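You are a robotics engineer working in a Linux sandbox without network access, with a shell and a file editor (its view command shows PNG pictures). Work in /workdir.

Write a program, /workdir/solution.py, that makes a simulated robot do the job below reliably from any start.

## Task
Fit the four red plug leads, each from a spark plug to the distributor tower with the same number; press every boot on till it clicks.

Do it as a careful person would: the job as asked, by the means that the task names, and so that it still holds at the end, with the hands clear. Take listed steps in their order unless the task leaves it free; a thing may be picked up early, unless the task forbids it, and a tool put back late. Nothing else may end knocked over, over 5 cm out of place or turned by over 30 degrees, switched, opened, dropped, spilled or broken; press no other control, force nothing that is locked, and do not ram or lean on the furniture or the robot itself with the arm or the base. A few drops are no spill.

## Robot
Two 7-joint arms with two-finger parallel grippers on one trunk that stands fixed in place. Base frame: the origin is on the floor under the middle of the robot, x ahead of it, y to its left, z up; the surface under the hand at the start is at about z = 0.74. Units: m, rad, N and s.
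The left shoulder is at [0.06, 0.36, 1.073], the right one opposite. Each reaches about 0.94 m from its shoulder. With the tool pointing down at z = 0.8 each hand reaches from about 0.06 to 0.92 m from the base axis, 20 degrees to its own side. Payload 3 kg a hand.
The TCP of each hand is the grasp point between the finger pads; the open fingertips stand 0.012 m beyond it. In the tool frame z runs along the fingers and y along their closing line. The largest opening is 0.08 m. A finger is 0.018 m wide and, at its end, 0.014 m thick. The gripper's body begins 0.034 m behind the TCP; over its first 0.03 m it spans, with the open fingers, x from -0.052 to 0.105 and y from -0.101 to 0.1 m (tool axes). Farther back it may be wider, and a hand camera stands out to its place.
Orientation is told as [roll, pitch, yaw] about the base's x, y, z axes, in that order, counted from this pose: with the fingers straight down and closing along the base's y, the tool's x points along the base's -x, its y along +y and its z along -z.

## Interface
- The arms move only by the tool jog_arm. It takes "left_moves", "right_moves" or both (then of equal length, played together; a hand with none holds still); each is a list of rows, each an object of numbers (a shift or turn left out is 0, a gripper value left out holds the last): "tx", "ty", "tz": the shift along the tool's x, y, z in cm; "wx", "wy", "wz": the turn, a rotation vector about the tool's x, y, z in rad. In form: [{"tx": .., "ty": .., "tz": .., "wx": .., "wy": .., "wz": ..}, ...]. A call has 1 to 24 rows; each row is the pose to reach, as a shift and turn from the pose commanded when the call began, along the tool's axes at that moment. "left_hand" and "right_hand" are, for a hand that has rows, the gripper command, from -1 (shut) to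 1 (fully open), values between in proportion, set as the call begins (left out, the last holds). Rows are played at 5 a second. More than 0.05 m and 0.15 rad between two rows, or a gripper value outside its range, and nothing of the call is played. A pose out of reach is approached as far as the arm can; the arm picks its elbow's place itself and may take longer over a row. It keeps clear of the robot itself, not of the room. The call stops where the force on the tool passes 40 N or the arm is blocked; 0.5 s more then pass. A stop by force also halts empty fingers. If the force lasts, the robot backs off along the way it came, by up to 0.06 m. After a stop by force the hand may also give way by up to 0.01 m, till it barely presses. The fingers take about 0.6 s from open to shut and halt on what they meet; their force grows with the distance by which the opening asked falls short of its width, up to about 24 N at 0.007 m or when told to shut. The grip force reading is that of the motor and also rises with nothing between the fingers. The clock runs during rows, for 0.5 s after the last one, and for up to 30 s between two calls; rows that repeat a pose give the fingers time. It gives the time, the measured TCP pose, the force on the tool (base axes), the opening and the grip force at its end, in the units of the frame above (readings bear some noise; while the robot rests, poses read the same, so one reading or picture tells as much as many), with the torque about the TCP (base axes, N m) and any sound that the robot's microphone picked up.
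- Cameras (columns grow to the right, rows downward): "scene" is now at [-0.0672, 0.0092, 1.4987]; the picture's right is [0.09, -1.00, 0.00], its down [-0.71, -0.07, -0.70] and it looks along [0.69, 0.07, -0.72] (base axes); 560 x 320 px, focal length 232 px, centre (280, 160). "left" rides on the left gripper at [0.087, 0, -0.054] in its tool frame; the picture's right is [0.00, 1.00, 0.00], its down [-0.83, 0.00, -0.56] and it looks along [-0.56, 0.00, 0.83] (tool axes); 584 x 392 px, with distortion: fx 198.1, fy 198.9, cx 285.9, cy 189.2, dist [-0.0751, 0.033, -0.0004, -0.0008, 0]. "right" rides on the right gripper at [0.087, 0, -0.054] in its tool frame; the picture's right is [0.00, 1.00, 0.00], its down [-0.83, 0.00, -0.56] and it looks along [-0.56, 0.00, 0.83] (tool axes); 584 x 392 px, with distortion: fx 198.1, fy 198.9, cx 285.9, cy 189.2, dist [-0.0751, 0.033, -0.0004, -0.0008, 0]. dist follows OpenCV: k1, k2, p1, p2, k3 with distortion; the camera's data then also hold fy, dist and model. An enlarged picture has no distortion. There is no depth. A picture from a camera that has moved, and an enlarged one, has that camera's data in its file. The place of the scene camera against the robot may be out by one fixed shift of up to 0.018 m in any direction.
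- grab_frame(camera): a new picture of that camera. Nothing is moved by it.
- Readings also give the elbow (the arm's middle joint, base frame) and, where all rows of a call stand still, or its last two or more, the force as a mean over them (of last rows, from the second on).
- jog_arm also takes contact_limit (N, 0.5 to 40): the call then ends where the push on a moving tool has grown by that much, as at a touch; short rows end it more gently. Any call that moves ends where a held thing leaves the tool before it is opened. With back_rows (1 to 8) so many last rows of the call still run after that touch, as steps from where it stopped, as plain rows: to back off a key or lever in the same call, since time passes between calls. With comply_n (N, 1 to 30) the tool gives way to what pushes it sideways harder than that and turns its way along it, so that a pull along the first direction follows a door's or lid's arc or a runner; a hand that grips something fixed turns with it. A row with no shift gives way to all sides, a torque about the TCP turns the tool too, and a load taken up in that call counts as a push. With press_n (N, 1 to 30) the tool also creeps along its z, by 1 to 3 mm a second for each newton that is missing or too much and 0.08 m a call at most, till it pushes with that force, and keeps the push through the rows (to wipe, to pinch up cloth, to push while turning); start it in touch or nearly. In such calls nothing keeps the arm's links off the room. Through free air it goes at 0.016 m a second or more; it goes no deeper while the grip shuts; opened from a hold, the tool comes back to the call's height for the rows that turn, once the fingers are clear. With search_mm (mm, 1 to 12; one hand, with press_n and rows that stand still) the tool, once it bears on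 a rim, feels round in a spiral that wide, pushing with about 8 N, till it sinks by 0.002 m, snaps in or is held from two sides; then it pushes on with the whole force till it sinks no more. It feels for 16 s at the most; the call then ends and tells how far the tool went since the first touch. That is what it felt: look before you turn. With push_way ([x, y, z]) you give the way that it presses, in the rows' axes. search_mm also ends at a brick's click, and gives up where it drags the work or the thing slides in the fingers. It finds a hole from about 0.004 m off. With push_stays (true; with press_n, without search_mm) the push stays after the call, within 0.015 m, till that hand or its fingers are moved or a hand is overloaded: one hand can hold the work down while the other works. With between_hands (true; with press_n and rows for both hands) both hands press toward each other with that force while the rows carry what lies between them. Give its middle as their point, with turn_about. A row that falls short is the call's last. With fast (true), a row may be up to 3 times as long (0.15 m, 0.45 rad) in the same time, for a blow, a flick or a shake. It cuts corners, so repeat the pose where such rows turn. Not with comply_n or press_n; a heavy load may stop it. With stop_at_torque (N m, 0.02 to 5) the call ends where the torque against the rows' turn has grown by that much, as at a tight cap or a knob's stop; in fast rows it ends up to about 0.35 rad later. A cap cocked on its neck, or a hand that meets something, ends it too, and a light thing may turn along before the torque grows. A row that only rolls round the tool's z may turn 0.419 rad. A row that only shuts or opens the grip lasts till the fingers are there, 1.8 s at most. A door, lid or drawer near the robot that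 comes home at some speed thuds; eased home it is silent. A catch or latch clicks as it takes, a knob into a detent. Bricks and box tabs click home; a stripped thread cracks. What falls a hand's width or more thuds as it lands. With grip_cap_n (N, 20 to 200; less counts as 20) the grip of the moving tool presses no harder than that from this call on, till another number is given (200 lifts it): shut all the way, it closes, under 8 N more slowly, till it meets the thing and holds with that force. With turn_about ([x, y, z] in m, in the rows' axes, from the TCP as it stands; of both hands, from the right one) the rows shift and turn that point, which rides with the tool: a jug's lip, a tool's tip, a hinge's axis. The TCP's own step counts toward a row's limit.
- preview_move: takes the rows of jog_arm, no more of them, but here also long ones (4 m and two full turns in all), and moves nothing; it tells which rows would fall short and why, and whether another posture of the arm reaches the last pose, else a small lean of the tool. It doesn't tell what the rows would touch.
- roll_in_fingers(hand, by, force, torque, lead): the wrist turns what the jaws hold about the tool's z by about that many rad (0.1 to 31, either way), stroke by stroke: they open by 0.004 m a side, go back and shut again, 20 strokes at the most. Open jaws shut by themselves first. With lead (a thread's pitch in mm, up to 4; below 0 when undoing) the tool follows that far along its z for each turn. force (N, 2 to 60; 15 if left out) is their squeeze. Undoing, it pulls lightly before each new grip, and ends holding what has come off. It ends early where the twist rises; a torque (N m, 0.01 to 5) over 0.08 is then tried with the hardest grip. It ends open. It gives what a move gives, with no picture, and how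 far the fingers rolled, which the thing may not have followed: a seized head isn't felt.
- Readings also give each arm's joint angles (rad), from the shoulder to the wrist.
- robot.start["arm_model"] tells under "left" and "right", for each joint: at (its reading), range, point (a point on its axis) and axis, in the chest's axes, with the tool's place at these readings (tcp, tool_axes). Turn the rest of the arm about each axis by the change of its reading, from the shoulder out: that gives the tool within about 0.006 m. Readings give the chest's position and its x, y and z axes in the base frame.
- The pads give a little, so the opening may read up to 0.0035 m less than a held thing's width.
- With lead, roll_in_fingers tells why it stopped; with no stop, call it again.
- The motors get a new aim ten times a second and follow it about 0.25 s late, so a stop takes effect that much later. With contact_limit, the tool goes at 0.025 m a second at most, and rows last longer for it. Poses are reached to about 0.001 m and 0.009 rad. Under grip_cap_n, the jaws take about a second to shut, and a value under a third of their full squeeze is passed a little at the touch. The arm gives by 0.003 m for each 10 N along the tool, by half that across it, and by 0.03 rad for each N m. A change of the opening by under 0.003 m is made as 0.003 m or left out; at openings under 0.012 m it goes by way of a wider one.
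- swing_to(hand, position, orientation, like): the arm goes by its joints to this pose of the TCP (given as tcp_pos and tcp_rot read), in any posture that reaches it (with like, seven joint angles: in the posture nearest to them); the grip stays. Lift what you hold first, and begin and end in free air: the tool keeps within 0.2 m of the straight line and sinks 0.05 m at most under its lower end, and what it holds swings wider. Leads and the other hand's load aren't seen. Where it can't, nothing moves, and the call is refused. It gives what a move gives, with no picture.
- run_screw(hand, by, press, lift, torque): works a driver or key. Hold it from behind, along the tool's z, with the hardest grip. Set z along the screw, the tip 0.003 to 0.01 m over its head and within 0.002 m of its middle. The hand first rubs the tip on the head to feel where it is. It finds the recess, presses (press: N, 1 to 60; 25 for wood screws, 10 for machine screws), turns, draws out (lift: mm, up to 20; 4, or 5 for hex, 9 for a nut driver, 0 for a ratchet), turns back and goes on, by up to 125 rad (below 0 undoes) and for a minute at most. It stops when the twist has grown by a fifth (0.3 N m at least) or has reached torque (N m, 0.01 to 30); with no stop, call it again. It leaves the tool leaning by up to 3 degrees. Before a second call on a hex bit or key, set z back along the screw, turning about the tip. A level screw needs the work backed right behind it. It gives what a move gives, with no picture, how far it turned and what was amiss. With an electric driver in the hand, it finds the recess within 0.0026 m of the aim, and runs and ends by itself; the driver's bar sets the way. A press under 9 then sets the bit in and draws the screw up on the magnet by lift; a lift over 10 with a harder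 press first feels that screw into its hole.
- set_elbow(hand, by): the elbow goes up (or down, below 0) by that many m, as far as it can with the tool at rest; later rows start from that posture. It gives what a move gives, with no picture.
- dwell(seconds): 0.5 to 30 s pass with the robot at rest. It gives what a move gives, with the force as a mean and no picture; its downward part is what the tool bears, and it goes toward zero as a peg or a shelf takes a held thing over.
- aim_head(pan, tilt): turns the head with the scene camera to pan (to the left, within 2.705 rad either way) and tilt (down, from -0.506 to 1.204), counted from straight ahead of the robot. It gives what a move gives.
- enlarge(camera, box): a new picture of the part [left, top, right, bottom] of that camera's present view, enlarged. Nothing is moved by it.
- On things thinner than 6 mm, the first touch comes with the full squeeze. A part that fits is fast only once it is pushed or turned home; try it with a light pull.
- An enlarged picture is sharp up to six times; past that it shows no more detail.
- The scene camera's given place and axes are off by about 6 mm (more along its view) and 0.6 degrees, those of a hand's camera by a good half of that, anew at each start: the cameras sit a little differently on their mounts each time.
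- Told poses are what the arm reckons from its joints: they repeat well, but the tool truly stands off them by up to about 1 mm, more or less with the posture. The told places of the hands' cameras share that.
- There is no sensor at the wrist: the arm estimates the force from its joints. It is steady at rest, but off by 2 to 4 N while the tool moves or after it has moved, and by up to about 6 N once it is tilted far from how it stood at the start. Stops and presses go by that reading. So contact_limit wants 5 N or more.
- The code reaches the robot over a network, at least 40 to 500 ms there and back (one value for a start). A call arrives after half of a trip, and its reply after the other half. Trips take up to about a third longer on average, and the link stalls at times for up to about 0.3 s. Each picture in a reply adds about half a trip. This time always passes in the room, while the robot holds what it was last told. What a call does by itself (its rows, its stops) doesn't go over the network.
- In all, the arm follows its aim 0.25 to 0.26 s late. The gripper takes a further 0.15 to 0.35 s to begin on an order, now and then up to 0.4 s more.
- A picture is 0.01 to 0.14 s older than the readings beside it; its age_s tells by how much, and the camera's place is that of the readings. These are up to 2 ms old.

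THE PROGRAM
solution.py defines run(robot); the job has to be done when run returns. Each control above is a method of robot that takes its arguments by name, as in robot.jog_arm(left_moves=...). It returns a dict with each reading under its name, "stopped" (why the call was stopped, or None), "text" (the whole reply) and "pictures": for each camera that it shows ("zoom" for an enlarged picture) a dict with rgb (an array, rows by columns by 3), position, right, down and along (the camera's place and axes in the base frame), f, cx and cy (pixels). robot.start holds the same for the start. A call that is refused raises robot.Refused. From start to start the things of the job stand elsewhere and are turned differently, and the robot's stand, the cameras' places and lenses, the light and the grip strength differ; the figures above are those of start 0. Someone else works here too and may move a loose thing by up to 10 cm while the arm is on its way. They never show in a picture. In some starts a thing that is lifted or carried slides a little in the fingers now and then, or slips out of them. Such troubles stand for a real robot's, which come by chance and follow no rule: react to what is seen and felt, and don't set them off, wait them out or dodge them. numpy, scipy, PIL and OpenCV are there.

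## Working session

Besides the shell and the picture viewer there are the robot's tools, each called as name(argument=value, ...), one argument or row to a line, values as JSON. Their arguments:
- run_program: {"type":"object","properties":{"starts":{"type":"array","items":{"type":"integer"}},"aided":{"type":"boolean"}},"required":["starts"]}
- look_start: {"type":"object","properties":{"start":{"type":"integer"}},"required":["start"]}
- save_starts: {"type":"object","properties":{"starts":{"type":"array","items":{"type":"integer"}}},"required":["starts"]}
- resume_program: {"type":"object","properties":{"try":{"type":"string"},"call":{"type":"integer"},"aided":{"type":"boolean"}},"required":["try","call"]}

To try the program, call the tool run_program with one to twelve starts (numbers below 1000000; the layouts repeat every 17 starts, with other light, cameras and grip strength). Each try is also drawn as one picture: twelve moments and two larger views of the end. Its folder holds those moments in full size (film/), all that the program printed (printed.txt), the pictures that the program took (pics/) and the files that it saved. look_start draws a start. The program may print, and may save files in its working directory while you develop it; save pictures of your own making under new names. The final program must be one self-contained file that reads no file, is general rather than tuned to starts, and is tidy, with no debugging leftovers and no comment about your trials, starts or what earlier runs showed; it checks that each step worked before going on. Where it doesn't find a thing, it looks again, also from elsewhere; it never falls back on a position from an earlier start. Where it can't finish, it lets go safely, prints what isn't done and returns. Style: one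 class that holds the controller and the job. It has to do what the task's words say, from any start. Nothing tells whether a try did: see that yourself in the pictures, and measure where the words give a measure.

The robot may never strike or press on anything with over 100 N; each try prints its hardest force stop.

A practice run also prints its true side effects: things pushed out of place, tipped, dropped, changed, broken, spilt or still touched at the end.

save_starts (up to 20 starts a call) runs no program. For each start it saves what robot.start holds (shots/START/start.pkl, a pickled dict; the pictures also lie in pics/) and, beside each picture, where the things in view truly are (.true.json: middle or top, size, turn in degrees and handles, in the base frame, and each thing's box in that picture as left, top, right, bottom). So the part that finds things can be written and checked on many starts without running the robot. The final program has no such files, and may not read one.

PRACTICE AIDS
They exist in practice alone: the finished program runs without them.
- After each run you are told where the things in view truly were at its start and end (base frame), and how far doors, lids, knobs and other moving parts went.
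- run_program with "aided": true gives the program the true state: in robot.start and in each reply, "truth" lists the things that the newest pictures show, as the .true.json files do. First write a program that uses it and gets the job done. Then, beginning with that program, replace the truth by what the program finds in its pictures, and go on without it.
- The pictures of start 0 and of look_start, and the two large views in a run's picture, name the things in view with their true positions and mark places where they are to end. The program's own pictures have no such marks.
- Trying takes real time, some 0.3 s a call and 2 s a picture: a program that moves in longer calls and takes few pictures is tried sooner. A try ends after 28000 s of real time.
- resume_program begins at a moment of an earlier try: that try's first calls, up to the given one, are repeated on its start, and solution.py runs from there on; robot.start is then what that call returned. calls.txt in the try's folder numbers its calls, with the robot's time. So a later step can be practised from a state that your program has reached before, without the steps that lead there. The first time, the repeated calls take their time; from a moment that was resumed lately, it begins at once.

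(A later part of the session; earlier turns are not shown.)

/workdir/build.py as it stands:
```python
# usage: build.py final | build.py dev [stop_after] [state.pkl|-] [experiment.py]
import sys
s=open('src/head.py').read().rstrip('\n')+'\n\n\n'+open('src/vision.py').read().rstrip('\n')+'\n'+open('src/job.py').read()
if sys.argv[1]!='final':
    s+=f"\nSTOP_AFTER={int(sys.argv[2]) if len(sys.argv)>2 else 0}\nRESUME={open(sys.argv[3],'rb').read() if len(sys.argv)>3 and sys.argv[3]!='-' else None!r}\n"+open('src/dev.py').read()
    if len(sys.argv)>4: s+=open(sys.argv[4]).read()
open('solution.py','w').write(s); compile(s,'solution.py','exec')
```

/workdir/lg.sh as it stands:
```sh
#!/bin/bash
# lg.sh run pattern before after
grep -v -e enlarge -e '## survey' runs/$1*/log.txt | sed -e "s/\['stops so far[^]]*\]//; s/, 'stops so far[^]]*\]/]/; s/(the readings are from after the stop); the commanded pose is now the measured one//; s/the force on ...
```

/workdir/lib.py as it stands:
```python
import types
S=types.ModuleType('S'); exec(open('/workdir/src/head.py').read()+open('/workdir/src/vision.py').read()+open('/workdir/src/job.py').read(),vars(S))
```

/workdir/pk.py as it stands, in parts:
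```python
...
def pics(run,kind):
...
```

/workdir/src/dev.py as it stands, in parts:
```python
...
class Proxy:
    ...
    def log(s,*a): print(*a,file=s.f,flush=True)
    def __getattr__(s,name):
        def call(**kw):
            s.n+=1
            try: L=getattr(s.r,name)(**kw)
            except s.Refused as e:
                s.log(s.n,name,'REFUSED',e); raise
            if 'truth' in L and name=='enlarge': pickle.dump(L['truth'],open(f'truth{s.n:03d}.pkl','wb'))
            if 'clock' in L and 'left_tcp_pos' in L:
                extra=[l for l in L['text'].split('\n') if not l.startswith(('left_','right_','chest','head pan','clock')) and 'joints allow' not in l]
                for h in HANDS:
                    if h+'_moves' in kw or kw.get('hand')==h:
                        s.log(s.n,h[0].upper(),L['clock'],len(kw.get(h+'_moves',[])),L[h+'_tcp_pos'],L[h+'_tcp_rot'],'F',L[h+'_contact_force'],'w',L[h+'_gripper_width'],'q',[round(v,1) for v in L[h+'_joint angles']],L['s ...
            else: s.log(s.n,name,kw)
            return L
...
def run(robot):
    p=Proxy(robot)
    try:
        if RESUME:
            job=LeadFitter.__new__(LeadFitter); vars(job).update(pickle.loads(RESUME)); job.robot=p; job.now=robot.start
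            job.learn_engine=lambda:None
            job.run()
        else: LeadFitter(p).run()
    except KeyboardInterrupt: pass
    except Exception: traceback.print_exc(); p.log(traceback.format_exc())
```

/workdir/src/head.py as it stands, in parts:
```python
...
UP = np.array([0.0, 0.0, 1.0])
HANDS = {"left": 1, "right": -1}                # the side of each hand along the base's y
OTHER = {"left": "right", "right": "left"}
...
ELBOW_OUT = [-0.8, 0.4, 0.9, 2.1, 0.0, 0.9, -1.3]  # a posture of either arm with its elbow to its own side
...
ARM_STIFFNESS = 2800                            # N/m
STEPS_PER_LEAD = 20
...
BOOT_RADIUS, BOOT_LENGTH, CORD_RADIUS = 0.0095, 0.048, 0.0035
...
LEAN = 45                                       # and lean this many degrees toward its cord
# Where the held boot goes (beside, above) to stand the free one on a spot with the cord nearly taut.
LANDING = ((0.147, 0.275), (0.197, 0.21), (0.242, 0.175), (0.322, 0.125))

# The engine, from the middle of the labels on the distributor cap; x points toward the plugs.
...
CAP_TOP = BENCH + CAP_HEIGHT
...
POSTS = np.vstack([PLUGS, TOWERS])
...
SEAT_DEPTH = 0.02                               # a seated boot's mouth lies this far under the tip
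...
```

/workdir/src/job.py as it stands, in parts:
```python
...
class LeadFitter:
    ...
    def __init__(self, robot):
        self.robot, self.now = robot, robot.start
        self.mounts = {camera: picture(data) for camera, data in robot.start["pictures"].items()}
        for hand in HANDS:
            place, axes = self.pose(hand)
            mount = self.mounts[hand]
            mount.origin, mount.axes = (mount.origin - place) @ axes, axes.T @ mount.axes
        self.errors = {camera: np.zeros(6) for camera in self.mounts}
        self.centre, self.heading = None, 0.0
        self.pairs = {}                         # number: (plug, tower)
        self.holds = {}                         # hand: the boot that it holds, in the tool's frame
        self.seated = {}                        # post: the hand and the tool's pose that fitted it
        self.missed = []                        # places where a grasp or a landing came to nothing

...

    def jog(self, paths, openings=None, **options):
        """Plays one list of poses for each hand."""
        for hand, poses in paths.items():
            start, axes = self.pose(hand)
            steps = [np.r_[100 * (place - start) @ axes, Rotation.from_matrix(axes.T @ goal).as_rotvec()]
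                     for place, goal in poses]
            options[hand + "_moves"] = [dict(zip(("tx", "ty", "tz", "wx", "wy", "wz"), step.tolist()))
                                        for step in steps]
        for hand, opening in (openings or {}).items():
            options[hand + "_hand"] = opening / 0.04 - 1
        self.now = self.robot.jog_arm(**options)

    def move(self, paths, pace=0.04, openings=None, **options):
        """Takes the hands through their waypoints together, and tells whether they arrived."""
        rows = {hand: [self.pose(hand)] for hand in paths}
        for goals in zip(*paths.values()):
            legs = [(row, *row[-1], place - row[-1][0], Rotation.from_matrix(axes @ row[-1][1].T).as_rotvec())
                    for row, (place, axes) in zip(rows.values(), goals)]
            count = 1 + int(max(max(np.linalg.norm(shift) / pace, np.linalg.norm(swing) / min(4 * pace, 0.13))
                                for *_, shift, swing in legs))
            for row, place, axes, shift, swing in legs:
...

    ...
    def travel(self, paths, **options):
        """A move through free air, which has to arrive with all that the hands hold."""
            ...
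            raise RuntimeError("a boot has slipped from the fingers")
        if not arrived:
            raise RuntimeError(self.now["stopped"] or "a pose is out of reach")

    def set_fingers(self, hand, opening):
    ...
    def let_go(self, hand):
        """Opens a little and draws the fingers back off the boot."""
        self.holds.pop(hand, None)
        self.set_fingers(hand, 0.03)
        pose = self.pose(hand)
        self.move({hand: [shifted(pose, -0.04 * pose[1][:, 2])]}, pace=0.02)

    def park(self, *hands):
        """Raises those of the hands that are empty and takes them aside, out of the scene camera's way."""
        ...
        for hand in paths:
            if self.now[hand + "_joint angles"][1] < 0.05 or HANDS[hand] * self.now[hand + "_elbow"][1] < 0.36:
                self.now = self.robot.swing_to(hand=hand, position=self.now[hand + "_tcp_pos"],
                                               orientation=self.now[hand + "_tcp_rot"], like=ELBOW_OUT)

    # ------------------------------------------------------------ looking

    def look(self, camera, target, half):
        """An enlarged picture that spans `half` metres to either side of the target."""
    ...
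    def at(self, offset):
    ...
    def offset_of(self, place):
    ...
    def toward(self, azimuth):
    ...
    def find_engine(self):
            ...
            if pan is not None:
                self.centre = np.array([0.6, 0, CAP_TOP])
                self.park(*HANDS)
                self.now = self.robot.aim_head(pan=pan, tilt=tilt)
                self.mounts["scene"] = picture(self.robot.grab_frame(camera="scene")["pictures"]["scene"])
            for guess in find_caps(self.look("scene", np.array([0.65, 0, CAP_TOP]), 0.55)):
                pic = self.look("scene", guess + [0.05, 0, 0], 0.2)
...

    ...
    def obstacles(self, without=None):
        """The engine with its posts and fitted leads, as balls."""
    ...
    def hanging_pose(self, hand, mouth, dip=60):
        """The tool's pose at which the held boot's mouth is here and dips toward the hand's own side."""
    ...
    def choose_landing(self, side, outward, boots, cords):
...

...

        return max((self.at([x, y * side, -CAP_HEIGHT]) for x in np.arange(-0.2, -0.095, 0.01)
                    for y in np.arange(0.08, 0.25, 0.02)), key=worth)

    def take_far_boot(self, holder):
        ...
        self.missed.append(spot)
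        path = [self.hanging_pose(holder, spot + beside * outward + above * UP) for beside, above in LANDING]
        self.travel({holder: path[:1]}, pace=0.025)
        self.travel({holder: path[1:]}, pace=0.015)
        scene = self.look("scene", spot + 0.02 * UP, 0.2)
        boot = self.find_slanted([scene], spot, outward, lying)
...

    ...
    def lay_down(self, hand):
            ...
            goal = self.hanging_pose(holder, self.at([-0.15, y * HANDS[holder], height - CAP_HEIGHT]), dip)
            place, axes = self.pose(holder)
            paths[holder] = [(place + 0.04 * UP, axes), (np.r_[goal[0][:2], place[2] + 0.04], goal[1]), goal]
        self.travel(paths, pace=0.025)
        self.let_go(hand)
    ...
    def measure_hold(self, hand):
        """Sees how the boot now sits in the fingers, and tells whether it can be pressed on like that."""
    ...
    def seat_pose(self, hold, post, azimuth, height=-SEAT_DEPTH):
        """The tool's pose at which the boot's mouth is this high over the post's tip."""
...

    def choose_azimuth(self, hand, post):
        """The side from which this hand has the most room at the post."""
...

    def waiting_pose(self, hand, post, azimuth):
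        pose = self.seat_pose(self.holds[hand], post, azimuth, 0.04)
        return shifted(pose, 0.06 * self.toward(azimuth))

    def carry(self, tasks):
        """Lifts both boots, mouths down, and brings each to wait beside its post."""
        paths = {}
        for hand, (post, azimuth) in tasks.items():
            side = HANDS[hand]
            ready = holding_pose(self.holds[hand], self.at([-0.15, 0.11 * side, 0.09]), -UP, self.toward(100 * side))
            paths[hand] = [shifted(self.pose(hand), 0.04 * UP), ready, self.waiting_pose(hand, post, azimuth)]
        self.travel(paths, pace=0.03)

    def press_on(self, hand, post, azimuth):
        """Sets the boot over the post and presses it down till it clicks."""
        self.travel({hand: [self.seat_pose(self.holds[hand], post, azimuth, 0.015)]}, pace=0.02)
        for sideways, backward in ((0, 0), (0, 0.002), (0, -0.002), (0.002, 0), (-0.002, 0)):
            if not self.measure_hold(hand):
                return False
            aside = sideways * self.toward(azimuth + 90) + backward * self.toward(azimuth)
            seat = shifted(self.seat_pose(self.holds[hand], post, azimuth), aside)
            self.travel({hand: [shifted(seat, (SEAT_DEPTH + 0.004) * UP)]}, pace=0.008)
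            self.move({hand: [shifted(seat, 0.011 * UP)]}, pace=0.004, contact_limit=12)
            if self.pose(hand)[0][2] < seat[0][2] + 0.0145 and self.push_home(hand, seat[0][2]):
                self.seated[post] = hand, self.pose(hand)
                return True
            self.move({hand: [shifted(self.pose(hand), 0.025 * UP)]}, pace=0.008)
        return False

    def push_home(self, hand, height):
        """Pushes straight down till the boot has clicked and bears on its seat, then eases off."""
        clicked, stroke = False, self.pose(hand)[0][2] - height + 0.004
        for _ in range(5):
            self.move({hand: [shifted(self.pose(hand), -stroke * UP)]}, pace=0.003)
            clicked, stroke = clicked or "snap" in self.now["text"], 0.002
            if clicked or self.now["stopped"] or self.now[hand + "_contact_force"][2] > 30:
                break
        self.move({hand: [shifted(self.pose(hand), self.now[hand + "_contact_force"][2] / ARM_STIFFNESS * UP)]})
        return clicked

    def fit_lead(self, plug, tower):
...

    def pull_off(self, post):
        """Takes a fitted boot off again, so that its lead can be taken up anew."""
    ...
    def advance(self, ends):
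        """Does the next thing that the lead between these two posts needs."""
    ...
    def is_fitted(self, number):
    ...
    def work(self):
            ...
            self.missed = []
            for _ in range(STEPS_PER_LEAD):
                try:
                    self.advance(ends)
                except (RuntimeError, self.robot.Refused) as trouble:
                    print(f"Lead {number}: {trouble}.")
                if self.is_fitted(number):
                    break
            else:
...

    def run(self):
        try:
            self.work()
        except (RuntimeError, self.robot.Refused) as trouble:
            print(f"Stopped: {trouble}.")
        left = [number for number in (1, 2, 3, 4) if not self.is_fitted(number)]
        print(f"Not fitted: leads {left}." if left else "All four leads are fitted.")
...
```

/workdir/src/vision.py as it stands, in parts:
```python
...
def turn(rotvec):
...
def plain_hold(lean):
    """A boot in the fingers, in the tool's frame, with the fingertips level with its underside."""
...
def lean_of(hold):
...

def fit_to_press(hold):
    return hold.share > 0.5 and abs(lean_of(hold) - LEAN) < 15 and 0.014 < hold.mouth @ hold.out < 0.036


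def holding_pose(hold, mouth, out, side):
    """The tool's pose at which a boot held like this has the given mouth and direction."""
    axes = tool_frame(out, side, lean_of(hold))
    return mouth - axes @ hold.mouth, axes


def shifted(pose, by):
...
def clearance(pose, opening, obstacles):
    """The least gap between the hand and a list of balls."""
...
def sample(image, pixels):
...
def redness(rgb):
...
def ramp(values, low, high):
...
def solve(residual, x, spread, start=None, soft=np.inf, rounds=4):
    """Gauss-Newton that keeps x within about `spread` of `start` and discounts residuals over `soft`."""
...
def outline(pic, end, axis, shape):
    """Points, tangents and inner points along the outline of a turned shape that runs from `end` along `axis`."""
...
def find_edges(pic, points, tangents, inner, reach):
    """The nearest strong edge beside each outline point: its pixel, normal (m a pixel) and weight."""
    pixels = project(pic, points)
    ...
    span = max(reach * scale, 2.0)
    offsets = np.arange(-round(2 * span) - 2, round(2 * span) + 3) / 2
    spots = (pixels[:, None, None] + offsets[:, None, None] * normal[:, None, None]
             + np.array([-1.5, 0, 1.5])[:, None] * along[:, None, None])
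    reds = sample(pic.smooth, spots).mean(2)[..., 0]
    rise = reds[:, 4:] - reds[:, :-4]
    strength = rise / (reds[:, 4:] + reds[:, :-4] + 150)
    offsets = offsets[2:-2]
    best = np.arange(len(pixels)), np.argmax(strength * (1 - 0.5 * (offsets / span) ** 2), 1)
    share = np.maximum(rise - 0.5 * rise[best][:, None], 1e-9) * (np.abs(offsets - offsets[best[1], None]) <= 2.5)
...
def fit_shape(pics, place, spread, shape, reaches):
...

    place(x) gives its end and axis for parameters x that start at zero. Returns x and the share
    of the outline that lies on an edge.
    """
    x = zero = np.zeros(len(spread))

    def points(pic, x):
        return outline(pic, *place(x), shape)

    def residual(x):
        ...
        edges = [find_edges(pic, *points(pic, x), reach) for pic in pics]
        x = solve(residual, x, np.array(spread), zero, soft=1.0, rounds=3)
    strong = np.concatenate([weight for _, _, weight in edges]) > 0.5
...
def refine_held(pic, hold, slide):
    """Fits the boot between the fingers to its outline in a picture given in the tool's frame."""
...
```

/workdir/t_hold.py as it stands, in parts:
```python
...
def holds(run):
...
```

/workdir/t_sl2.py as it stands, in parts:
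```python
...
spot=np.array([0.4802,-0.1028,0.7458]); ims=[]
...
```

```bash
cd /workdir && python3 - <<'EOF'
h=open('src/head.py').read()
h=h.replace('''# Where the held boot goes (beside, above) to stand the free one on a spot with the cord nearly taut.
LANDING = ((0.147, 0.275), (0.197, 0.21), (0.242, 0.175), (0.322, 0.125))
''','''RELEASE = 0.027                                 # the opening at which they leave it
# Where the held boot goes (beside, above, m a row) to stand the free one on a spot. The slow
# stretch lets the free boot graze the bench, which stills its swinging; then the cord stays taut.
LANDING = ((0.155, 0.265, 0.025), (0.16, 0.245, 0.01), (0.17, 0.205, 0.002), (0.242, 0.175, 0.012), (0.322, 0.125, 0.015))
''')
open('src/head.py','w').write(h)

v=open('src/vision.py').read()
v=v.replace('''def fit_to_press(hold):
    return hold.share > 0.5 and abs(lean_of(hold) - LEAN) < 15 and 0.014 < hold.mouth @ hold.out < 0.036
''','''def fit_to_press(hold):
    return hold.share > 0.5 and 26 < lean_of(hold) < 58 and 0.014 < hold.mouth @ hold.out < 0.036


def righted(hold):
    """The hold after a boot that has turned in the fingers is turned back."""
    back = turn([0, np.radians(min(0, lean_of(hold) - LEAN + 3)), 0])
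    return Item(mouth=back @ hold.mouth, out=back @ hold.out)
''')
v=v.replace('''    offsets = np.arange(-round(2 * span) - 2, round(2 * span) + 3) / 2
''','''    offsets = np.arange(-round(2 * span) - 5, round(2 * span) + 3) / 2
''')
v=v.replace('''    reds = sample(pic.smooth, spots).mean(2)[..., 0]
    rise = reds[:, 4:] - reds[:, :-4]
    strength = rise / (reds[:, 4:] + reds[:, :-4] + 150)
    offsets = offsets[2:-2]
''','''    colours = sample(pic.smooth, spots).mean(2)
    inside, outside, offsets = colours[:, 3:-4, 0], colours[:, 7:, 0], offsets[5:-2]
    rise = outside - inside
    strength = rise / (inside + outside + 150) * ramp(-redness(colours[:, :-7]), -0.35, -0.2)
''')
v=v.replace('''    """The nearest strong edge beside each outline point: its pixel, normal (m a pixel) and weight."""''','''    """The edge of a dark thing beside each outline point: its pixel, normal (m a pixel) and weight."""''')
v=v.replace('''    place(x) gives its end and axis for parameters x that start at zero. Returns x and the share
    of the outline that lies on an edge.
    """
    x = zero = np.zeros(len(spread))

    def points(pic, x):
        return outline(pic, *place(x), shape)
''','''    place(x) gives its end and axis for parameters x that start at zero; a second picture may see
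    it a little shifted. Returns x and the share of the outline that lies on an edge.
    """
    spread = np.r_[spread, [0.001] * 3]
    x = zero = np.zeros(len(spread))

    def points(pic, x):
        end, axis = place(x)
        return outline(pic, end if pic is pics[0] else end + x[-3:], axis, shape)
''').replace("solve(residual, x, np.array(spread), zero","solve(residual, x, spread, zero")
open('src/vision.py','w').write(v)

j=open('src/job.py').read()
a=j.index("    def jog(self"); b=j.index("    def move(self")
j=j[:a]+'''    def rows(self, paths):
        """One list of poses for each hand, as the robot takes them."""
        moves = {}
        for hand, poses in paths.items():
            start, axes = self.pose(hand)
            steps = [np.r_[100 * (place - start) @ axes, Rotation.from_matrix(axes.T @ goal).as_rotvec()]
                     for place, goal in poses]
            moves[hand + "_moves"] = [dict(zip(("tx", "ty", "tz", "wx", "wy", "wz"), step.tolist())) for step in steps]
        return moves

    def jog(self, paths, openings=None, **options):
        grips = {hand + "_hand": opening / 0.04 - 1 for hand, opening in (openings or {}).items()}
        self.now = self.robot.jog_arm(**self.rows(paths), **grips, **options)

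    def can_reach(self, paths):
        return "fall short" not in self.robot.preview_move(**self.rows(paths))["text"]

'''+j[b:]
j=j.replace('''        if not arrived:
            raise RuntimeError(self.now["stopped"] or "a pose is out of reach")
''','''        if self.now["stopped"]:
            raise RuntimeError(self.now["stopped"])
        if not arrived:
            for hand in paths:
                self.relax(hand)
            raise RuntimeError("a pose is out of reach")

    def relax(self, hand):
        """Swings an arm that has wound itself up into its usual posture, high over the engine."""
        angles = np.array(self.now[hand + "_joint angles"])
        margin = np.abs(self.joint_ranges[hand] - angles[:, None]).min()
        if margin < 0.1 or angles[1] < 0.05 or HANDS[hand] * self.now[hand + "_elbow"][1] < 0.36:
            place, axes = self.pose(hand)
            if abs(self.offset_of(place)[1]) < 0.25:
                self.move({hand: [(np.r_[place[:2], CAP_TOP + 0.24], axes)]})
            self.now = self.robot.swing_to(hand=hand, position=self.now[hand + "_tcp_pos"],
                                           orientation=self.now[hand + "_tcp_rot"], like=ELBOW_OUT)
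''')
j=j.replace('''            if self.now[hand + "_joint angles"][1] < 0.05 or HANDS[hand] * self.now[hand + "_elbow"][1] < 0.36:
                self.now = self.robot.swing_to(hand=hand, position=self.now[hand + "_tcp_pos"],
                                               orientation=self.now[hand + "_tcp_rot"], like=ELBOW_OUT)

    # ---''','''            self.relax(hand)

    # ---''')
j=j.replace('''        self.errors = {camera: np.zeros(6) for camera in self.mounts}
''','''        self.errors = {camera: np.zeros(6) for camera in self.mounts}
        self.joint_ranges = {hand: np.array(robot.start["arm_model"][hand]["range"]) for hand in HANDS}
''')
j=j.replace("self.set_fingers(hand, 0.03)\n","self.set_fingers(hand, RELEASE)\n")
j=j.replace('''        path = [self.hanging_pose(holder, spot + beside * outward + above * UP) for beside, above in LANDING]
        self.travel({holder: path[:1]}, pace=0.025)
        self.travel({holder: path[1:]}, pace=0.015)
''','''        for beside, above, pace in LANDING:
            self.travel({holder: [self.hanging_pose(holder, spot + beside * outward + above * UP)]}, pace=pace)
''')
j=j.replace("for x in np.arange(-0.2, -0.095, 0.01)","for x in np.arange(-0.19, -0.095, 0.01)")
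j=j.replace('''            place, axes = self.pose(holder)
            paths[holder] = [(place + 0.04 * UP, axes), (np.r_[goal[0][:2], place[2] + 0.04], goal[1]), goal]
''','''            paths[holder] = [(np.r_[place[:2], CAP_TOP + 0.11], axes) for place, axes in (self.pose(holder), goal)] + [goal]
''')
a=j.index("    def choose_azimuth"); b=j.index("    def pull_off")
j=j[:a]+'''    def waiting_pose(self, hand, post, azimuth):
        pose = self.seat_pose(self.holds[hand], post, azimuth, 0.04)
        return shifted(pose, 0.06 * self.toward(azimuth))

    def choose_azimuth(self, hand, post):
        """The side from which this hand has the most room at the post, of those that its arm can reach."""
        engine = self.obstacles(without=post)

        def worth(azimuth):
            pose = self.seat_pose(plain_hold(LEAN), post, azimuth)
            room = min(clearance(shifted(pose, lift * UP), RELEASE, engine) for lift in (0, 0.03))
            return min(room, 0.007) - 0.00008 * abs(abs(azimuth) - 100)

        azimuths = sorted((HANDS[hand] * azimuth for azimuth in range(80, 211, 5)), key=worth, reverse=True)
        if abs(azimuths[0]) > 150:              # a low elbow keeps the wrist off its stops as the hand comes round
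            self.now = self.robot.set_elbow(hand=hand, by=min(-0.01, 1.09 - self.now[hand + "_elbow"][2]))
        for azimuth in azimuths[:8]:
            if self.can_reach({hand: [self.waiting_pose(hand, post, azimuth), self.seat_pose(self.holds[hand], post, azimuth)]}):
                return azimuth
        self.holds[hand].share = 0
        raise RuntimeError("a post is out of reach")

    def press_on(self, hand, post, azimuth):
        """Sets the boot over the post and presses it down till it clicks."""
        engine = self.obstacles(without=post)
        self.travel({hand: [self.seat_pose(self.holds[hand], post, azimuth, 0.015)]}, pace=0.02)
        for sideways, backward in ((0, 0), (0, 0.002), (0, -0.002), (0.002, 0), (-0.002, 0)):
            if not self.measure_hold(hand):
                return False
            hold, aside = self.holds[hand], sideways * self.toward(azimuth + 90) + backward * self.toward(azimuth)
            over, entered, seat = (shifted(self.seat_pose(hold, post, azimuth, height), aside)
                                   for height in (0.004, -0.009, -SEAT_DEPTH))
            if clearance(seat, 2 * BOOT_RADIUS, engine) < -0.003:
                seat = shifted(self.seat_pose(righted(hold), post, azimuth), aside)
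            self.travel({hand: [over]}, pace=0.008)
            self.move({hand: [entered]}, pace=0.004, contact_limit=12)
            if self.pose(hand)[0][2] < entered[0][2] + 0.0035 and self.push_home(hand, entered, seat):
                self.seated[post] = hand, self.pose(hand)
                return True
            self.move({hand: [shifted(self.pose(hand), 0.025 * UP)]}, pace=0.008)
        return False

    def push_home(self, hand, entered, seat):
        """Pushes an entered boot down till it has clicked, then eases off."""
        place, axes = self.pose(hand)
        goal = np.r_[(place + seat[0] - entered[0])[:2], seat[0][2] - 0.004], seat[1] @ entered[1].T @ axes
        for _ in range(5):
            self.move({hand: [goal]}, pace=0.003)
            clicked, force = "snap" in self.now["text"], self.now[hand + "_contact_force"][2]
            if clicked or self.now["stopped"] or force > 30:
                break
            goal = shifted(self.pose(hand), -0.002 * UP)
        self.move({hand: [shifted(self.pose(hand), force / ARM_STIFFNESS * UP)]})
        return clicked

    def fit_lead(self, plug, tower):
        """With a boot in each hand: presses one onto the plug and then the other onto the tower."""
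        first = "left" if POSTS[plug, 1] > 0 else "right"
        self.travel({hand: [shifted(self.pose(hand), 0.04 * UP),
                            holding_pose(self.holds[hand], self.at([-0.15, 0.11 * side, 0.09]), -UP, self.toward(100 * side))]
                     for hand, side in HANDS.items()}, pace=0.03)
        if not all(map(self.measure_hold, HANDS)):
            raise RuntimeError("a boot sits badly in the fingers")
        tasks = {hand: (post, self.choose_azimuth(hand, post)) for hand, post in ((first, plug), (OTHER[first], tower))}
        self.travel({hand: [self.waiting_pose(hand, *task)] for hand, task in tasks.items()}, pace=0.03)
        for hand, (post, azimuth) in tasks.items():
            if not self.press_on(hand, post, azimuth):
                self.holds[hand].share = 0
                self.travel({hand: [self.waiting_pose(hand, post, azimuth)]}, pace=0.02)
                raise RuntimeError("a boot did not go on")
            self.let_go(hand)
            self.travel({hand: [shifted(self.pose(hand), 0.07 * self.toward(azimuth) + 0.02 * UP)]})
            self.park(hand)

'''+j[b:]
j=j.replace('''    def run(self):
        try:
            self.work()
        except (RuntimeError, self.robot.Refused) as trouble:
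            print(f"Stopped: {trouble}.")
''','''    def clear_hands(self):
        """Lays down what the hands still hold, unless it hangs on a post, and parks them."""
        for hand in list(self.holds):
            if len(self.seated) % 2 or not self.attempt(self.lay_down, hand):
                self.let_go(hand)
        self.park(*HANDS)

    def attempt(self, step, *arguments):
        """Does a step, and tells whether it went through."""
        try:
            step(*arguments)
            return True
        except (RuntimeError, self.robot.Refused) as trouble:
            print(f"Setback: {trouble}.")
            return False

    def run(self):
        self.attempt(self.work)
        self.attempt(self.clear_hands)
''')
j=j.replace('''                try:
                    self.advance(ends)
                except (RuntimeError, self.robot.Refused) as trouble:
                    print(f"Lead {number}: {trouble}.")
''','''                self.attempt(self.advance, ends)
''')
j=j.replace("self.centre, self.heading = None, 0.0","self.centre, self.heading = np.array([0.65, 0, CAP_TOP]), 0.0")
j=j.replace("                self.centre = np.array([0.6, 0, CAP_TOP])\n","")
j=j.replace('self.look("scene", np.array([0.65, 0, CAP_TOP]), 0.55)','self.look("scene", self.centre, 0.55)')
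open('src/job.py','w').write(j)
d=open('src/dev.py').read()
d=d.replace("            job.learn_engine=lambda:None","            job.learn_engine=lambda:None\n            job.joint_ranges={h:np.array([[-2.86234, 2.86234], [-1.72788, 1.72788], [-2.86234, 2.86234], [0.10472, 3.03687], [-2.86234, 2.86234], [-0.57596, 3.12414], [-3.64774, 2.07694]]) for h in HANDS}")
d=d.replace("            else: s.log(s.n,name,kw)","            else: s.log(s.n,name,L['text'] if name=='preview_move' else kw)")
open('src/dev.py','w').write(d)
EOF
python3 t_sl2.py; cat > t_hold2.py <<'EOF'
from t_hold import *
H=holds(sys.argv[1])
for i,h in enumerate(H):
    f=max([S.refine_held(h.pic,S.plain_hold(45),s) for s in (0,.005,-.005,.01,-.01)],key=lambda f:f.share)
    d=f.mouth-h.hold.mouth
    if np.abs(d).max()>0.0006 or f.share<.8: print(i,h.hand,'%.1f -> %.1f'%(S.lean_of(h.hold),S.lean_of(f)),d*1000,'%.2f'%f.share)
print(len(H))
EOF
python3 t_hold2.py 014; grep -n "== advance" runs/014_start6/log.txt | sed -n 9,18p
```

```text
0.74 False [ 0.4785 -0.1052  0.7466] 39.99999999999999 -> [ 0.4764 -0.1019  0.7453] 44.94596716453583 -76.39219689797163 1.0
0.747 False [ 0.4731 -0.1045  0.7536] 39.99999999999999 -> [ 0.4764 -0.1021  0.7457] 44.89741081428386 -76.39766989303385 1.0
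9 right 31.2 -> 45.1 [-4.9545 -0.3734  7.589 ] 1.00
10 left 44.0 -> 44.0 [ 0.0216 -0.0449  0.0072] 0.80
17 right 41.1 -> 41.1 [ 0.0341  0.0108 -0.0059] 0.80
55
169:== advance (1, 7) at call 105
179:== advance (1, 7) at call 111
195:== advance (1, 7) at call 121
252:== advance (1, 7) at call 161
258:== advance (1, 7) at call 164
275:== advance (1, 7) at call 175
310:== advance (0, 6) at call 198
320:== advance (0, 6) at call 204
336:== advance (0, 6) at call 214
342:== advance (0, 6) at call 217
```

```bash
cd /workdir && python3 build.py dev 10 runs/014_start6/state121.pkl
```

```text
(no output)
```

resume_program(
  try="014_start6",
  call=121,
)

```text
start 6: the program ran to its end; ended at 212 s after 0 calls; force stops 0; side effects: ht1 a is still touched; ht1 b is still touched; picture: runs/016_start6/film.png
truly, at the start (base frame, m): plug lead middle [0.449, 0.073, 0.745]; lead boot middle [0.434, 0.259, 0.749], turned 5.0 degrees; lead boot middle [0.463, -0.114, 0.749], turned -176.0 degrees; plug lead middle [0.577, 0.143, 0.745]; lead boot middle [0.516, 0.32, 0.749], turned 19.0 degrees; lead boot middle [0.638, -0.034, 0.749], turned -163.0 degrees; plug lead middle [0.557, 0.066, 0.745]; lead boot middle [0.56, 0.253, 0.75], turned -30.0 degrees; lead boot middle [0.558, -0.121, 0.749], turned -180.0 degrees; plug lead middle [0.671, 0.153, 0.75]; lead boot middle [0.645, 0.338, 0.75], turned 6.0 degrees; lead boot middle [0.67, -0.033, 0.75], turned 179.0 degrees; red tape gun middle [0.602, 0.474, 0.769], turned 10.0 degrees; sold label middle [0.808, 0.41, 0.815], turned -90.0 degrees; label feeder middle [0.834, 0.41, 0.777], turned -90.0 degrees; pad shim middle [0.665, -0.445, 0.786], turned -90.0 degrees
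truly, at the end (base frame, m): plug lead middle [0.725, 0.07, 0.959]; lead boot middle [0.684, 0.103, 0.863], turned -74.0 degrees; lead boot middle [0.763, 0.042, 0.856], turned -122.0 degrees; plug lead middle [0.484, 0.053, 0.874]; lead boot middle [0.468, 0.205, 0.885], turned -71.0 degrees; lead boot middle [0.497, -0.091, 0.763], turned -109.0 degrees; plug lead middle [0.728, 0.018, 0.957]; lead boot middle [0.684, 0.057, 0.863], turned 11.0 degrees; lead boot middle [0.763, -0.034, 0.856], turned -94.0 degrees; plug lead middle [0.671, 0.153, 0.75]; lead boot middle [0.645, 0.338, 0.75], turned 6.0 degrees; lead boot middle [0.67, -0.033, 0.75], turned 179.0 degrees; red tape gun middle [0.602, 0.474, 0.769], turned 10.0 degrees; caliper pad middle [0.567, -0.445, 0.78], turned -90.0 degrees; caliper pad middle [0.615, -0.445, 0.78], turned -90.0 degrees; pad shim middle [0.665, -0.445, 0.786], turned -90.0 degrees
truly, parts that move: shipping carton right wall turns from 90 (shut) to 0 (open) degrees: 2 at the start, 2 to 2 on the way, 2 at the end
Traceback (most recent call last):
  File "solution.py", line 1056, in run
    job.run()
    ~~~~~~~^^
  File "solution.py", line 988, in run
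    self.attempt(self.work)
    ~~~~~~~~~~~~^^^^^^^^^^^
  File "solution.py", line 981, in attempt
    step(*arguments)
    ~~~~^^^^^^^^^^^^
  File "solution.py", line 965, in work
    self.attempt(self.advance, ends)
    ~~~~~~~~~~~~^^^^^^^^^^^^^^^^^^^^
  File "solution.py", line 981, in attempt
    step(*arguments)
    ~~~~^^^^^^^^^^^^
  File "solution.py", line 1044, in adv
    pickle.dump({k:v for k,v in vars(self).items() if k not in('robot','now','mounts')}|{'mounts':{c:Item(**{**vars(m),'rgb':np.zeros(m.rgb.shape,np.uint8)[:,:,:0],'smooth':0}) for c,m in self.mounts.items()}},open(f'state{self.robot.n:03d}.pkl','wb'))
    ~~~~~~~~~~~^^^^^^^^^^^^^^^^^^^^^^^^^^^^^^^^^^^^^^^^^^^^^^^^^^^^^^^^^^^^^^^^^^^^^^^^^^^^^^^^^^^^^^^^^^^^^^^^^^^^^^^^^^^^^^^^^^^^^^^^^^^^^^^^^^^^^^^^^^^^^^^^^^^^^^^^^^^^^^^^^^^^^^^^^^^^^^^^^^^^^^^^^^^^^^^^^^^^^^^^^^^^^^^^^^^^^^^^^^^^^^^^^^^^^^^^^^^^^
AttributeError: Can't get local object 'run.<locals>.<lambda>'
```

```bash
cd /workdir && ./lg.sh 016 . 0 0 190 | sed -E 's/ q \[[^]]*\]//' | head -40
```

```text
Traceback (most recent call last):
  File "solution.py", line 1056, in run
    job.run()
    ~~~~~~~^^
  File "solution.py", line 988, in run
    self.attempt(self.work)
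    ~~~~~~~~~~~~^^^^^^^^^^^
  File "solution.py", line 981, in attempt
    step(*arguments)
    ~~~~^^^^^^^^^^^^
  File "solution.py", line 965, in work
    self.attempt(self.advance, ends)
    ~~~~~~~~~~~~^^^^^^^^^^^^^^^^^^^^
  File "solution.py", line 981, in attempt
    step(*arguments)
    ~~~~^^^^^^^^^^^^
  File "solution.py", line 1044, in adv
    pickle.dump({k:v for k,v in vars(self).items() if k not in('robot','now','mounts')}|{'mounts':{c:Item(**{**vars(m),'rgb':np.zeros(m.rgb.shape,np.uint8)[:,:,:0],'smooth':0}) for c,m in se
    ~~~~~~~~~~~^^^^^^^^^^^^^^^^^^^^^^^^^^^^^^^^^^^^^^^^^^^^^^^^^^^^^^^^^^^^^^^^^^^^^^^^^^^^^^^^^^^^^^^^^^^^^^^^^^^^^^^^^^^^^^^^^^^^^^^^^^^^^^^^^^^^^^^^^^^^^^^^^^^^^^^^^^^^^^^^^^^^^^^^^^^^^^^
AttributeError: Can't get local object 'run.<locals>.<lambda>'
```

```bash
cd /workdir && python3 - <<'EOF'
d=open('src/dev.py').read()
d=d.replace("job.learn_engine=lambda:None","LeadFitter.learn_engine=lambda s:None").replace("except Exception: traceback.print_exc(); p.log(traceback.format_exc())","except Exception as e: print('CRASH',repr(e)); p.log(traceback.format_exc())")
open('src/dev.py','w').write(d)
j=open('src/job.py').read()
a=j.index("            for _ in range(STEPS_PER_LEAD)"); b=j.index("    def clear_hands")
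j=j[:a]+'''            for _ in range(STEPS_PER_LEAD):
                if not self.is_fitted(number):
                    self.attempt(self.advance, ends)
            if not self.is_fitted(number):
                return

'''+j[b:]
open('src/job.py','w').write(j)
EOF
python3 build.py dev 10 runs/014_start6/state121.pkl
```

```text
(no output)
```

resume_program(
  try="014_start6",
  call=121,
)

```text
start 6: the program ran to its end; ended at 247 s after 26 calls; force stops 0; side effects: none; picture: runs/017_start6/film.png
truly, at the start (base frame, m): plug lead middle [0.449, 0.073, 0.745]; lead boot middle [0.434, 0.259, 0.749], turned 5.0 degrees; lead boot middle [0.463, -0.114, 0.749], turned -176.0 degrees; plug lead middle [0.577, 0.143, 0.745]; lead boot middle [0.516, 0.32, 0.749], turned 19.0 degrees; lead boot middle [0.638, -0.034, 0.749], turned -163.0 degrees; plug lead middle [0.557, 0.066, 0.745]; lead boot middle [0.56, 0.253, 0.75], turned -30.0 degrees; lead boot middle [0.558, -0.121, 0.749], turned -180.0 degrees; plug lead middle [0.671, 0.153, 0.75]; lead boot middle [0.645, 0.338, 0.75], turned 6.0 degrees; lead boot middle [0.67, -0.033, 0.75], turned 179.0 degrees; red tape gun middle [0.602, 0.474, 0.769], turned 10.0 degrees; sold label middle [0.808, 0.41, 0.815], turned -90.0 degrees; label feeder middle [0.834, 0.41, 0.777], turned -90.0 degrees; pad shim middle [0.665, -0.445, 0.786], turned -90.0 degrees
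truly, at the end (base frame, m): plug lead middle [0.722, 0.064, 0.958]; lead boot middle [0.684, 0.103, 0.863], turned -74.0 degrees; lead boot middle [0.763, 0.042, 0.856], turned -122.0 degrees; plug lead middle [0.705, 0.081, 0.958]; lead boot middle [0.763, 0.117, 0.856], turned -73.0 degrees; lead boot middle [0.638, 0.056, 0.864], turned -126.0 degrees; plug lead middle [0.727, 0.017, 0.957]; lead boot middle [0.684, 0.057, 0.863], turned 11.0 degrees; lead boot middle [0.763, -0.034, 0.856], turned -94.0 degrees; plug lead middle [0.671, 0.153, 0.75]; lead boot middle [0.645, 0.338, 0.75], turned 6.0 degrees; lead boot middle [0.67, -0.033, 0.75], turned 179.0 degrees; red tape gun middle [0.602, 0.474, 0.769], turned 10.0 degrees; sold label middle [0.808, 0.41, 0.815], turned -90.0 degrees; caliper pad middle [0.615, -0.445, 0.78], turned -90.0 degrees; caliper pad middle [0.567, -0.445, 0.78], turned -90.0 degrees
truly, parts that move: shipping carton back wall turns from 90 (shut) to 0 (open) degrees: 178 at the start, 178 to 178 on the way, 178 at the end; shipping carton back top flap turns from 90 (shut) to 0 (open) degrees: 0 at the start, 0 to 0 on the way, 0 at the end
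```

```bash
cd /workdir && ./lg.sh 017 . 0 0 190 | sed -E 's/ q \[[^]]*\]//' | head -40
```

```text
== advance (1, 7) at call 0
1 L 214.7 10 [0.5106, 0.1967, 0.9485] [0.002, -0.789, -1.398] F [1.6, -0.1, -1.3] w 0.0181  
1 R 214.7 10 [0.5096, -0.038, 0.9486] [-0.009, -0.784, 1.401] F [2.4, -2.8, -1.5] w 0.0178  
  ## measure_hold [left] -> True {mouth=[ 0.0132 -0.0003  0.0209] out=[ 0.7884 -0.0013  0.6152] share=0.8980} lean 38.0 cpu 0.5
  ## measure_hold [right] -> True {mouth=[0.0082 0.002  0.0262] out=[0.6803 0.0202 0.7327] share=0.9184} lean 47.1 cpu 0.5
4 preview_move every row is in reach
  ## choose_azimuth [left 1] -> 100  cpu 0.1
5 preview_move every row is in reach
  ## choose_azimuth [right 7] -> -105  cpu 0.1
6 L 219.1 9 [0.7511, 0.1839, 0.9156] [-0.002, -0.906, -1.402] F [1.3, -0.6, -0.3] w 0.0181  
6 R 219.1 9 [0.6212, -0.0129, 0.9246] [0.007, -0.752, 1.305] F [3.1, -1.6, -1.7] w 0.0178  
7 L 220.5 4 [0.7631, 0.1257, 0.89] [-0.005, -0.907, -1.393] F [1.4, -0.2, 0.0] w 0.0181  
  ## measure_hold [left] -> True {mouth=[ 0.0129 -0.0002  0.0206] out=[ 0.8027 -0.0025  0.5964] share=1.0000} lean 36.6 cpu 0.5
9 L 222.3 2 [0.7618, 0.1258, 0.8802] [0.009, -0.93, -1.398] F [1.5, -1.1, 0.9] w 0.0181  
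10 L 223.8 4 [0.7617, 0.1254, 0.8669] [-0.005, -0.93, -1.388] F [1.1, -1.9, 2.8] w 0.0181  
11 L 226.0 8 [0.7618, 0.1238, 0.8578] [0.002, -0.855, -1.398] F [0.6, -4.3, 13.8] w 0.0181  ['heard: snap']
12 L 226.9 1 [0.7618, 0.1238, 0.8578] [0.002, -0.854, -1.397] F [2.2, -4.2, 6.1] w 0.0181  
  ## push_home [left] -> True  cpu 0.0
  ## press_on [left 1 100] -> True  cpu 0.6
13 L 228.6 2 [0.7618, 0.1237, 0.8577] [0.002, -0.857, -1.396] F [1.3, -1.0, -0.3] w 0.0271  
14 L 229.7 2 [0.7562, 0.1547, 0.8822] [-0.008, -0.837, -1.389] F [1.8, -1.3, -1.9] w 0.0271  
15 L 230.7 2 [0.7445, 0.2235, 0.9022] [-0.007, -0.839, -1.389] F [2.0, -2.6, 0.0] w 0.0271  
16 L 233.0 8 [0.6007, 0.4007, 0.9819] [0.004, -0.092, -1.396] F [1.7, -0.2, -1.6] w 0.0271  
17 R 234.4 4 [0.6374, 0.0429, 0.9001] [-0.005, -0.747, 1.314] F [2.5, -2.4, -1.8] w 0.0177  
  ## measure_hold [right] -> True {mouth=[0.0098 0.0023 0.0253] out=[0.7262 0.0265 0.6869] share=1.0000} lean 43.4 cpu 0.6
19 R 236.4 3 [0.6379, 0.0455, 0.8892] [-0.002, -0.815, 1.314] F [1.3, -2.2, -2.2] w 0.0177  
20 R 237.9 4 [0.6372, 0.0448, 0.8763] [-0.004, -0.82, 1.307] F [2.9, -0.2, 3.2] w 0.0177  
21 R 239.8 6 [0.6363, 0.0461, 0.8646] [0.0, -0.819, 1.307] F [0.4, 0.7, 10.0] w 0.0177  ['heard: snap']
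22 R 240.6 1 [0.6363, 0.0462, 0.8645] [0.003, -0.815, 1.305] F [2.8, 1.7, 2.6] w 0.0177  
  ## push_home [right] -> True  cpu 0.0
  ## press_on [right 7 -105] -> True  cpu 0.6
23 R 242.5 2 [0.6363, 0.0462, 0.8645] [0.003, -0.815, 1.305] F [2.6, -2.6, -1.4] w 0.0267  
24 R 243.5 2 [0.6294, 0.0155, 0.8888] [0.003, -0.815, 1.304] F [3.1, -2.1, -2.0] w 0.0267  
25 R 244.6 2 [0.6111, -0.0499, 0.9096] [0.0, -0.815, 1.308] F [3.3, -1.5, -1.1] w 0.0267  
26 R 246.8 8 [0.6015, -0.242, 0.9845] [0.003, -0.089, 1.393] F [1.9, -1.9, 0.8] w 0.0267  
  ## fit_lead [1 7] -> None  cpu 2.5
== advance (0, 6) at call 26
```

```bash
cd /workdir && python3 build.py dev 0 && cat > sm.sh <<'EOF'
#!/bin/bash
# summary of setbacks per run
for d in runs/$1*; do echo "$d: $(grep -c '== advance' $d/log.txt) steps, presses $(grep -c '## push_home' $d/log.txt), laydowns $(grep -c '## lay_down' $d/log.txt), pops $(grep -c 'heard:.*pop' $d/log.txt), thuds $(grep -c 'heard:.*thud' $d/log.txt), minlean $(grep -o 'lean [0-9.-]* cpu' $d/log.txt | awk '{print $2}' | sort -n | head -1)"; grep -E '!! (take_boot|take_far_boot|fit_lead|pull_off|lay_down)' $d/log.txt | cut -c1-130; done
EOF
chmod +x sm.sh
```

```text
(no output)
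```

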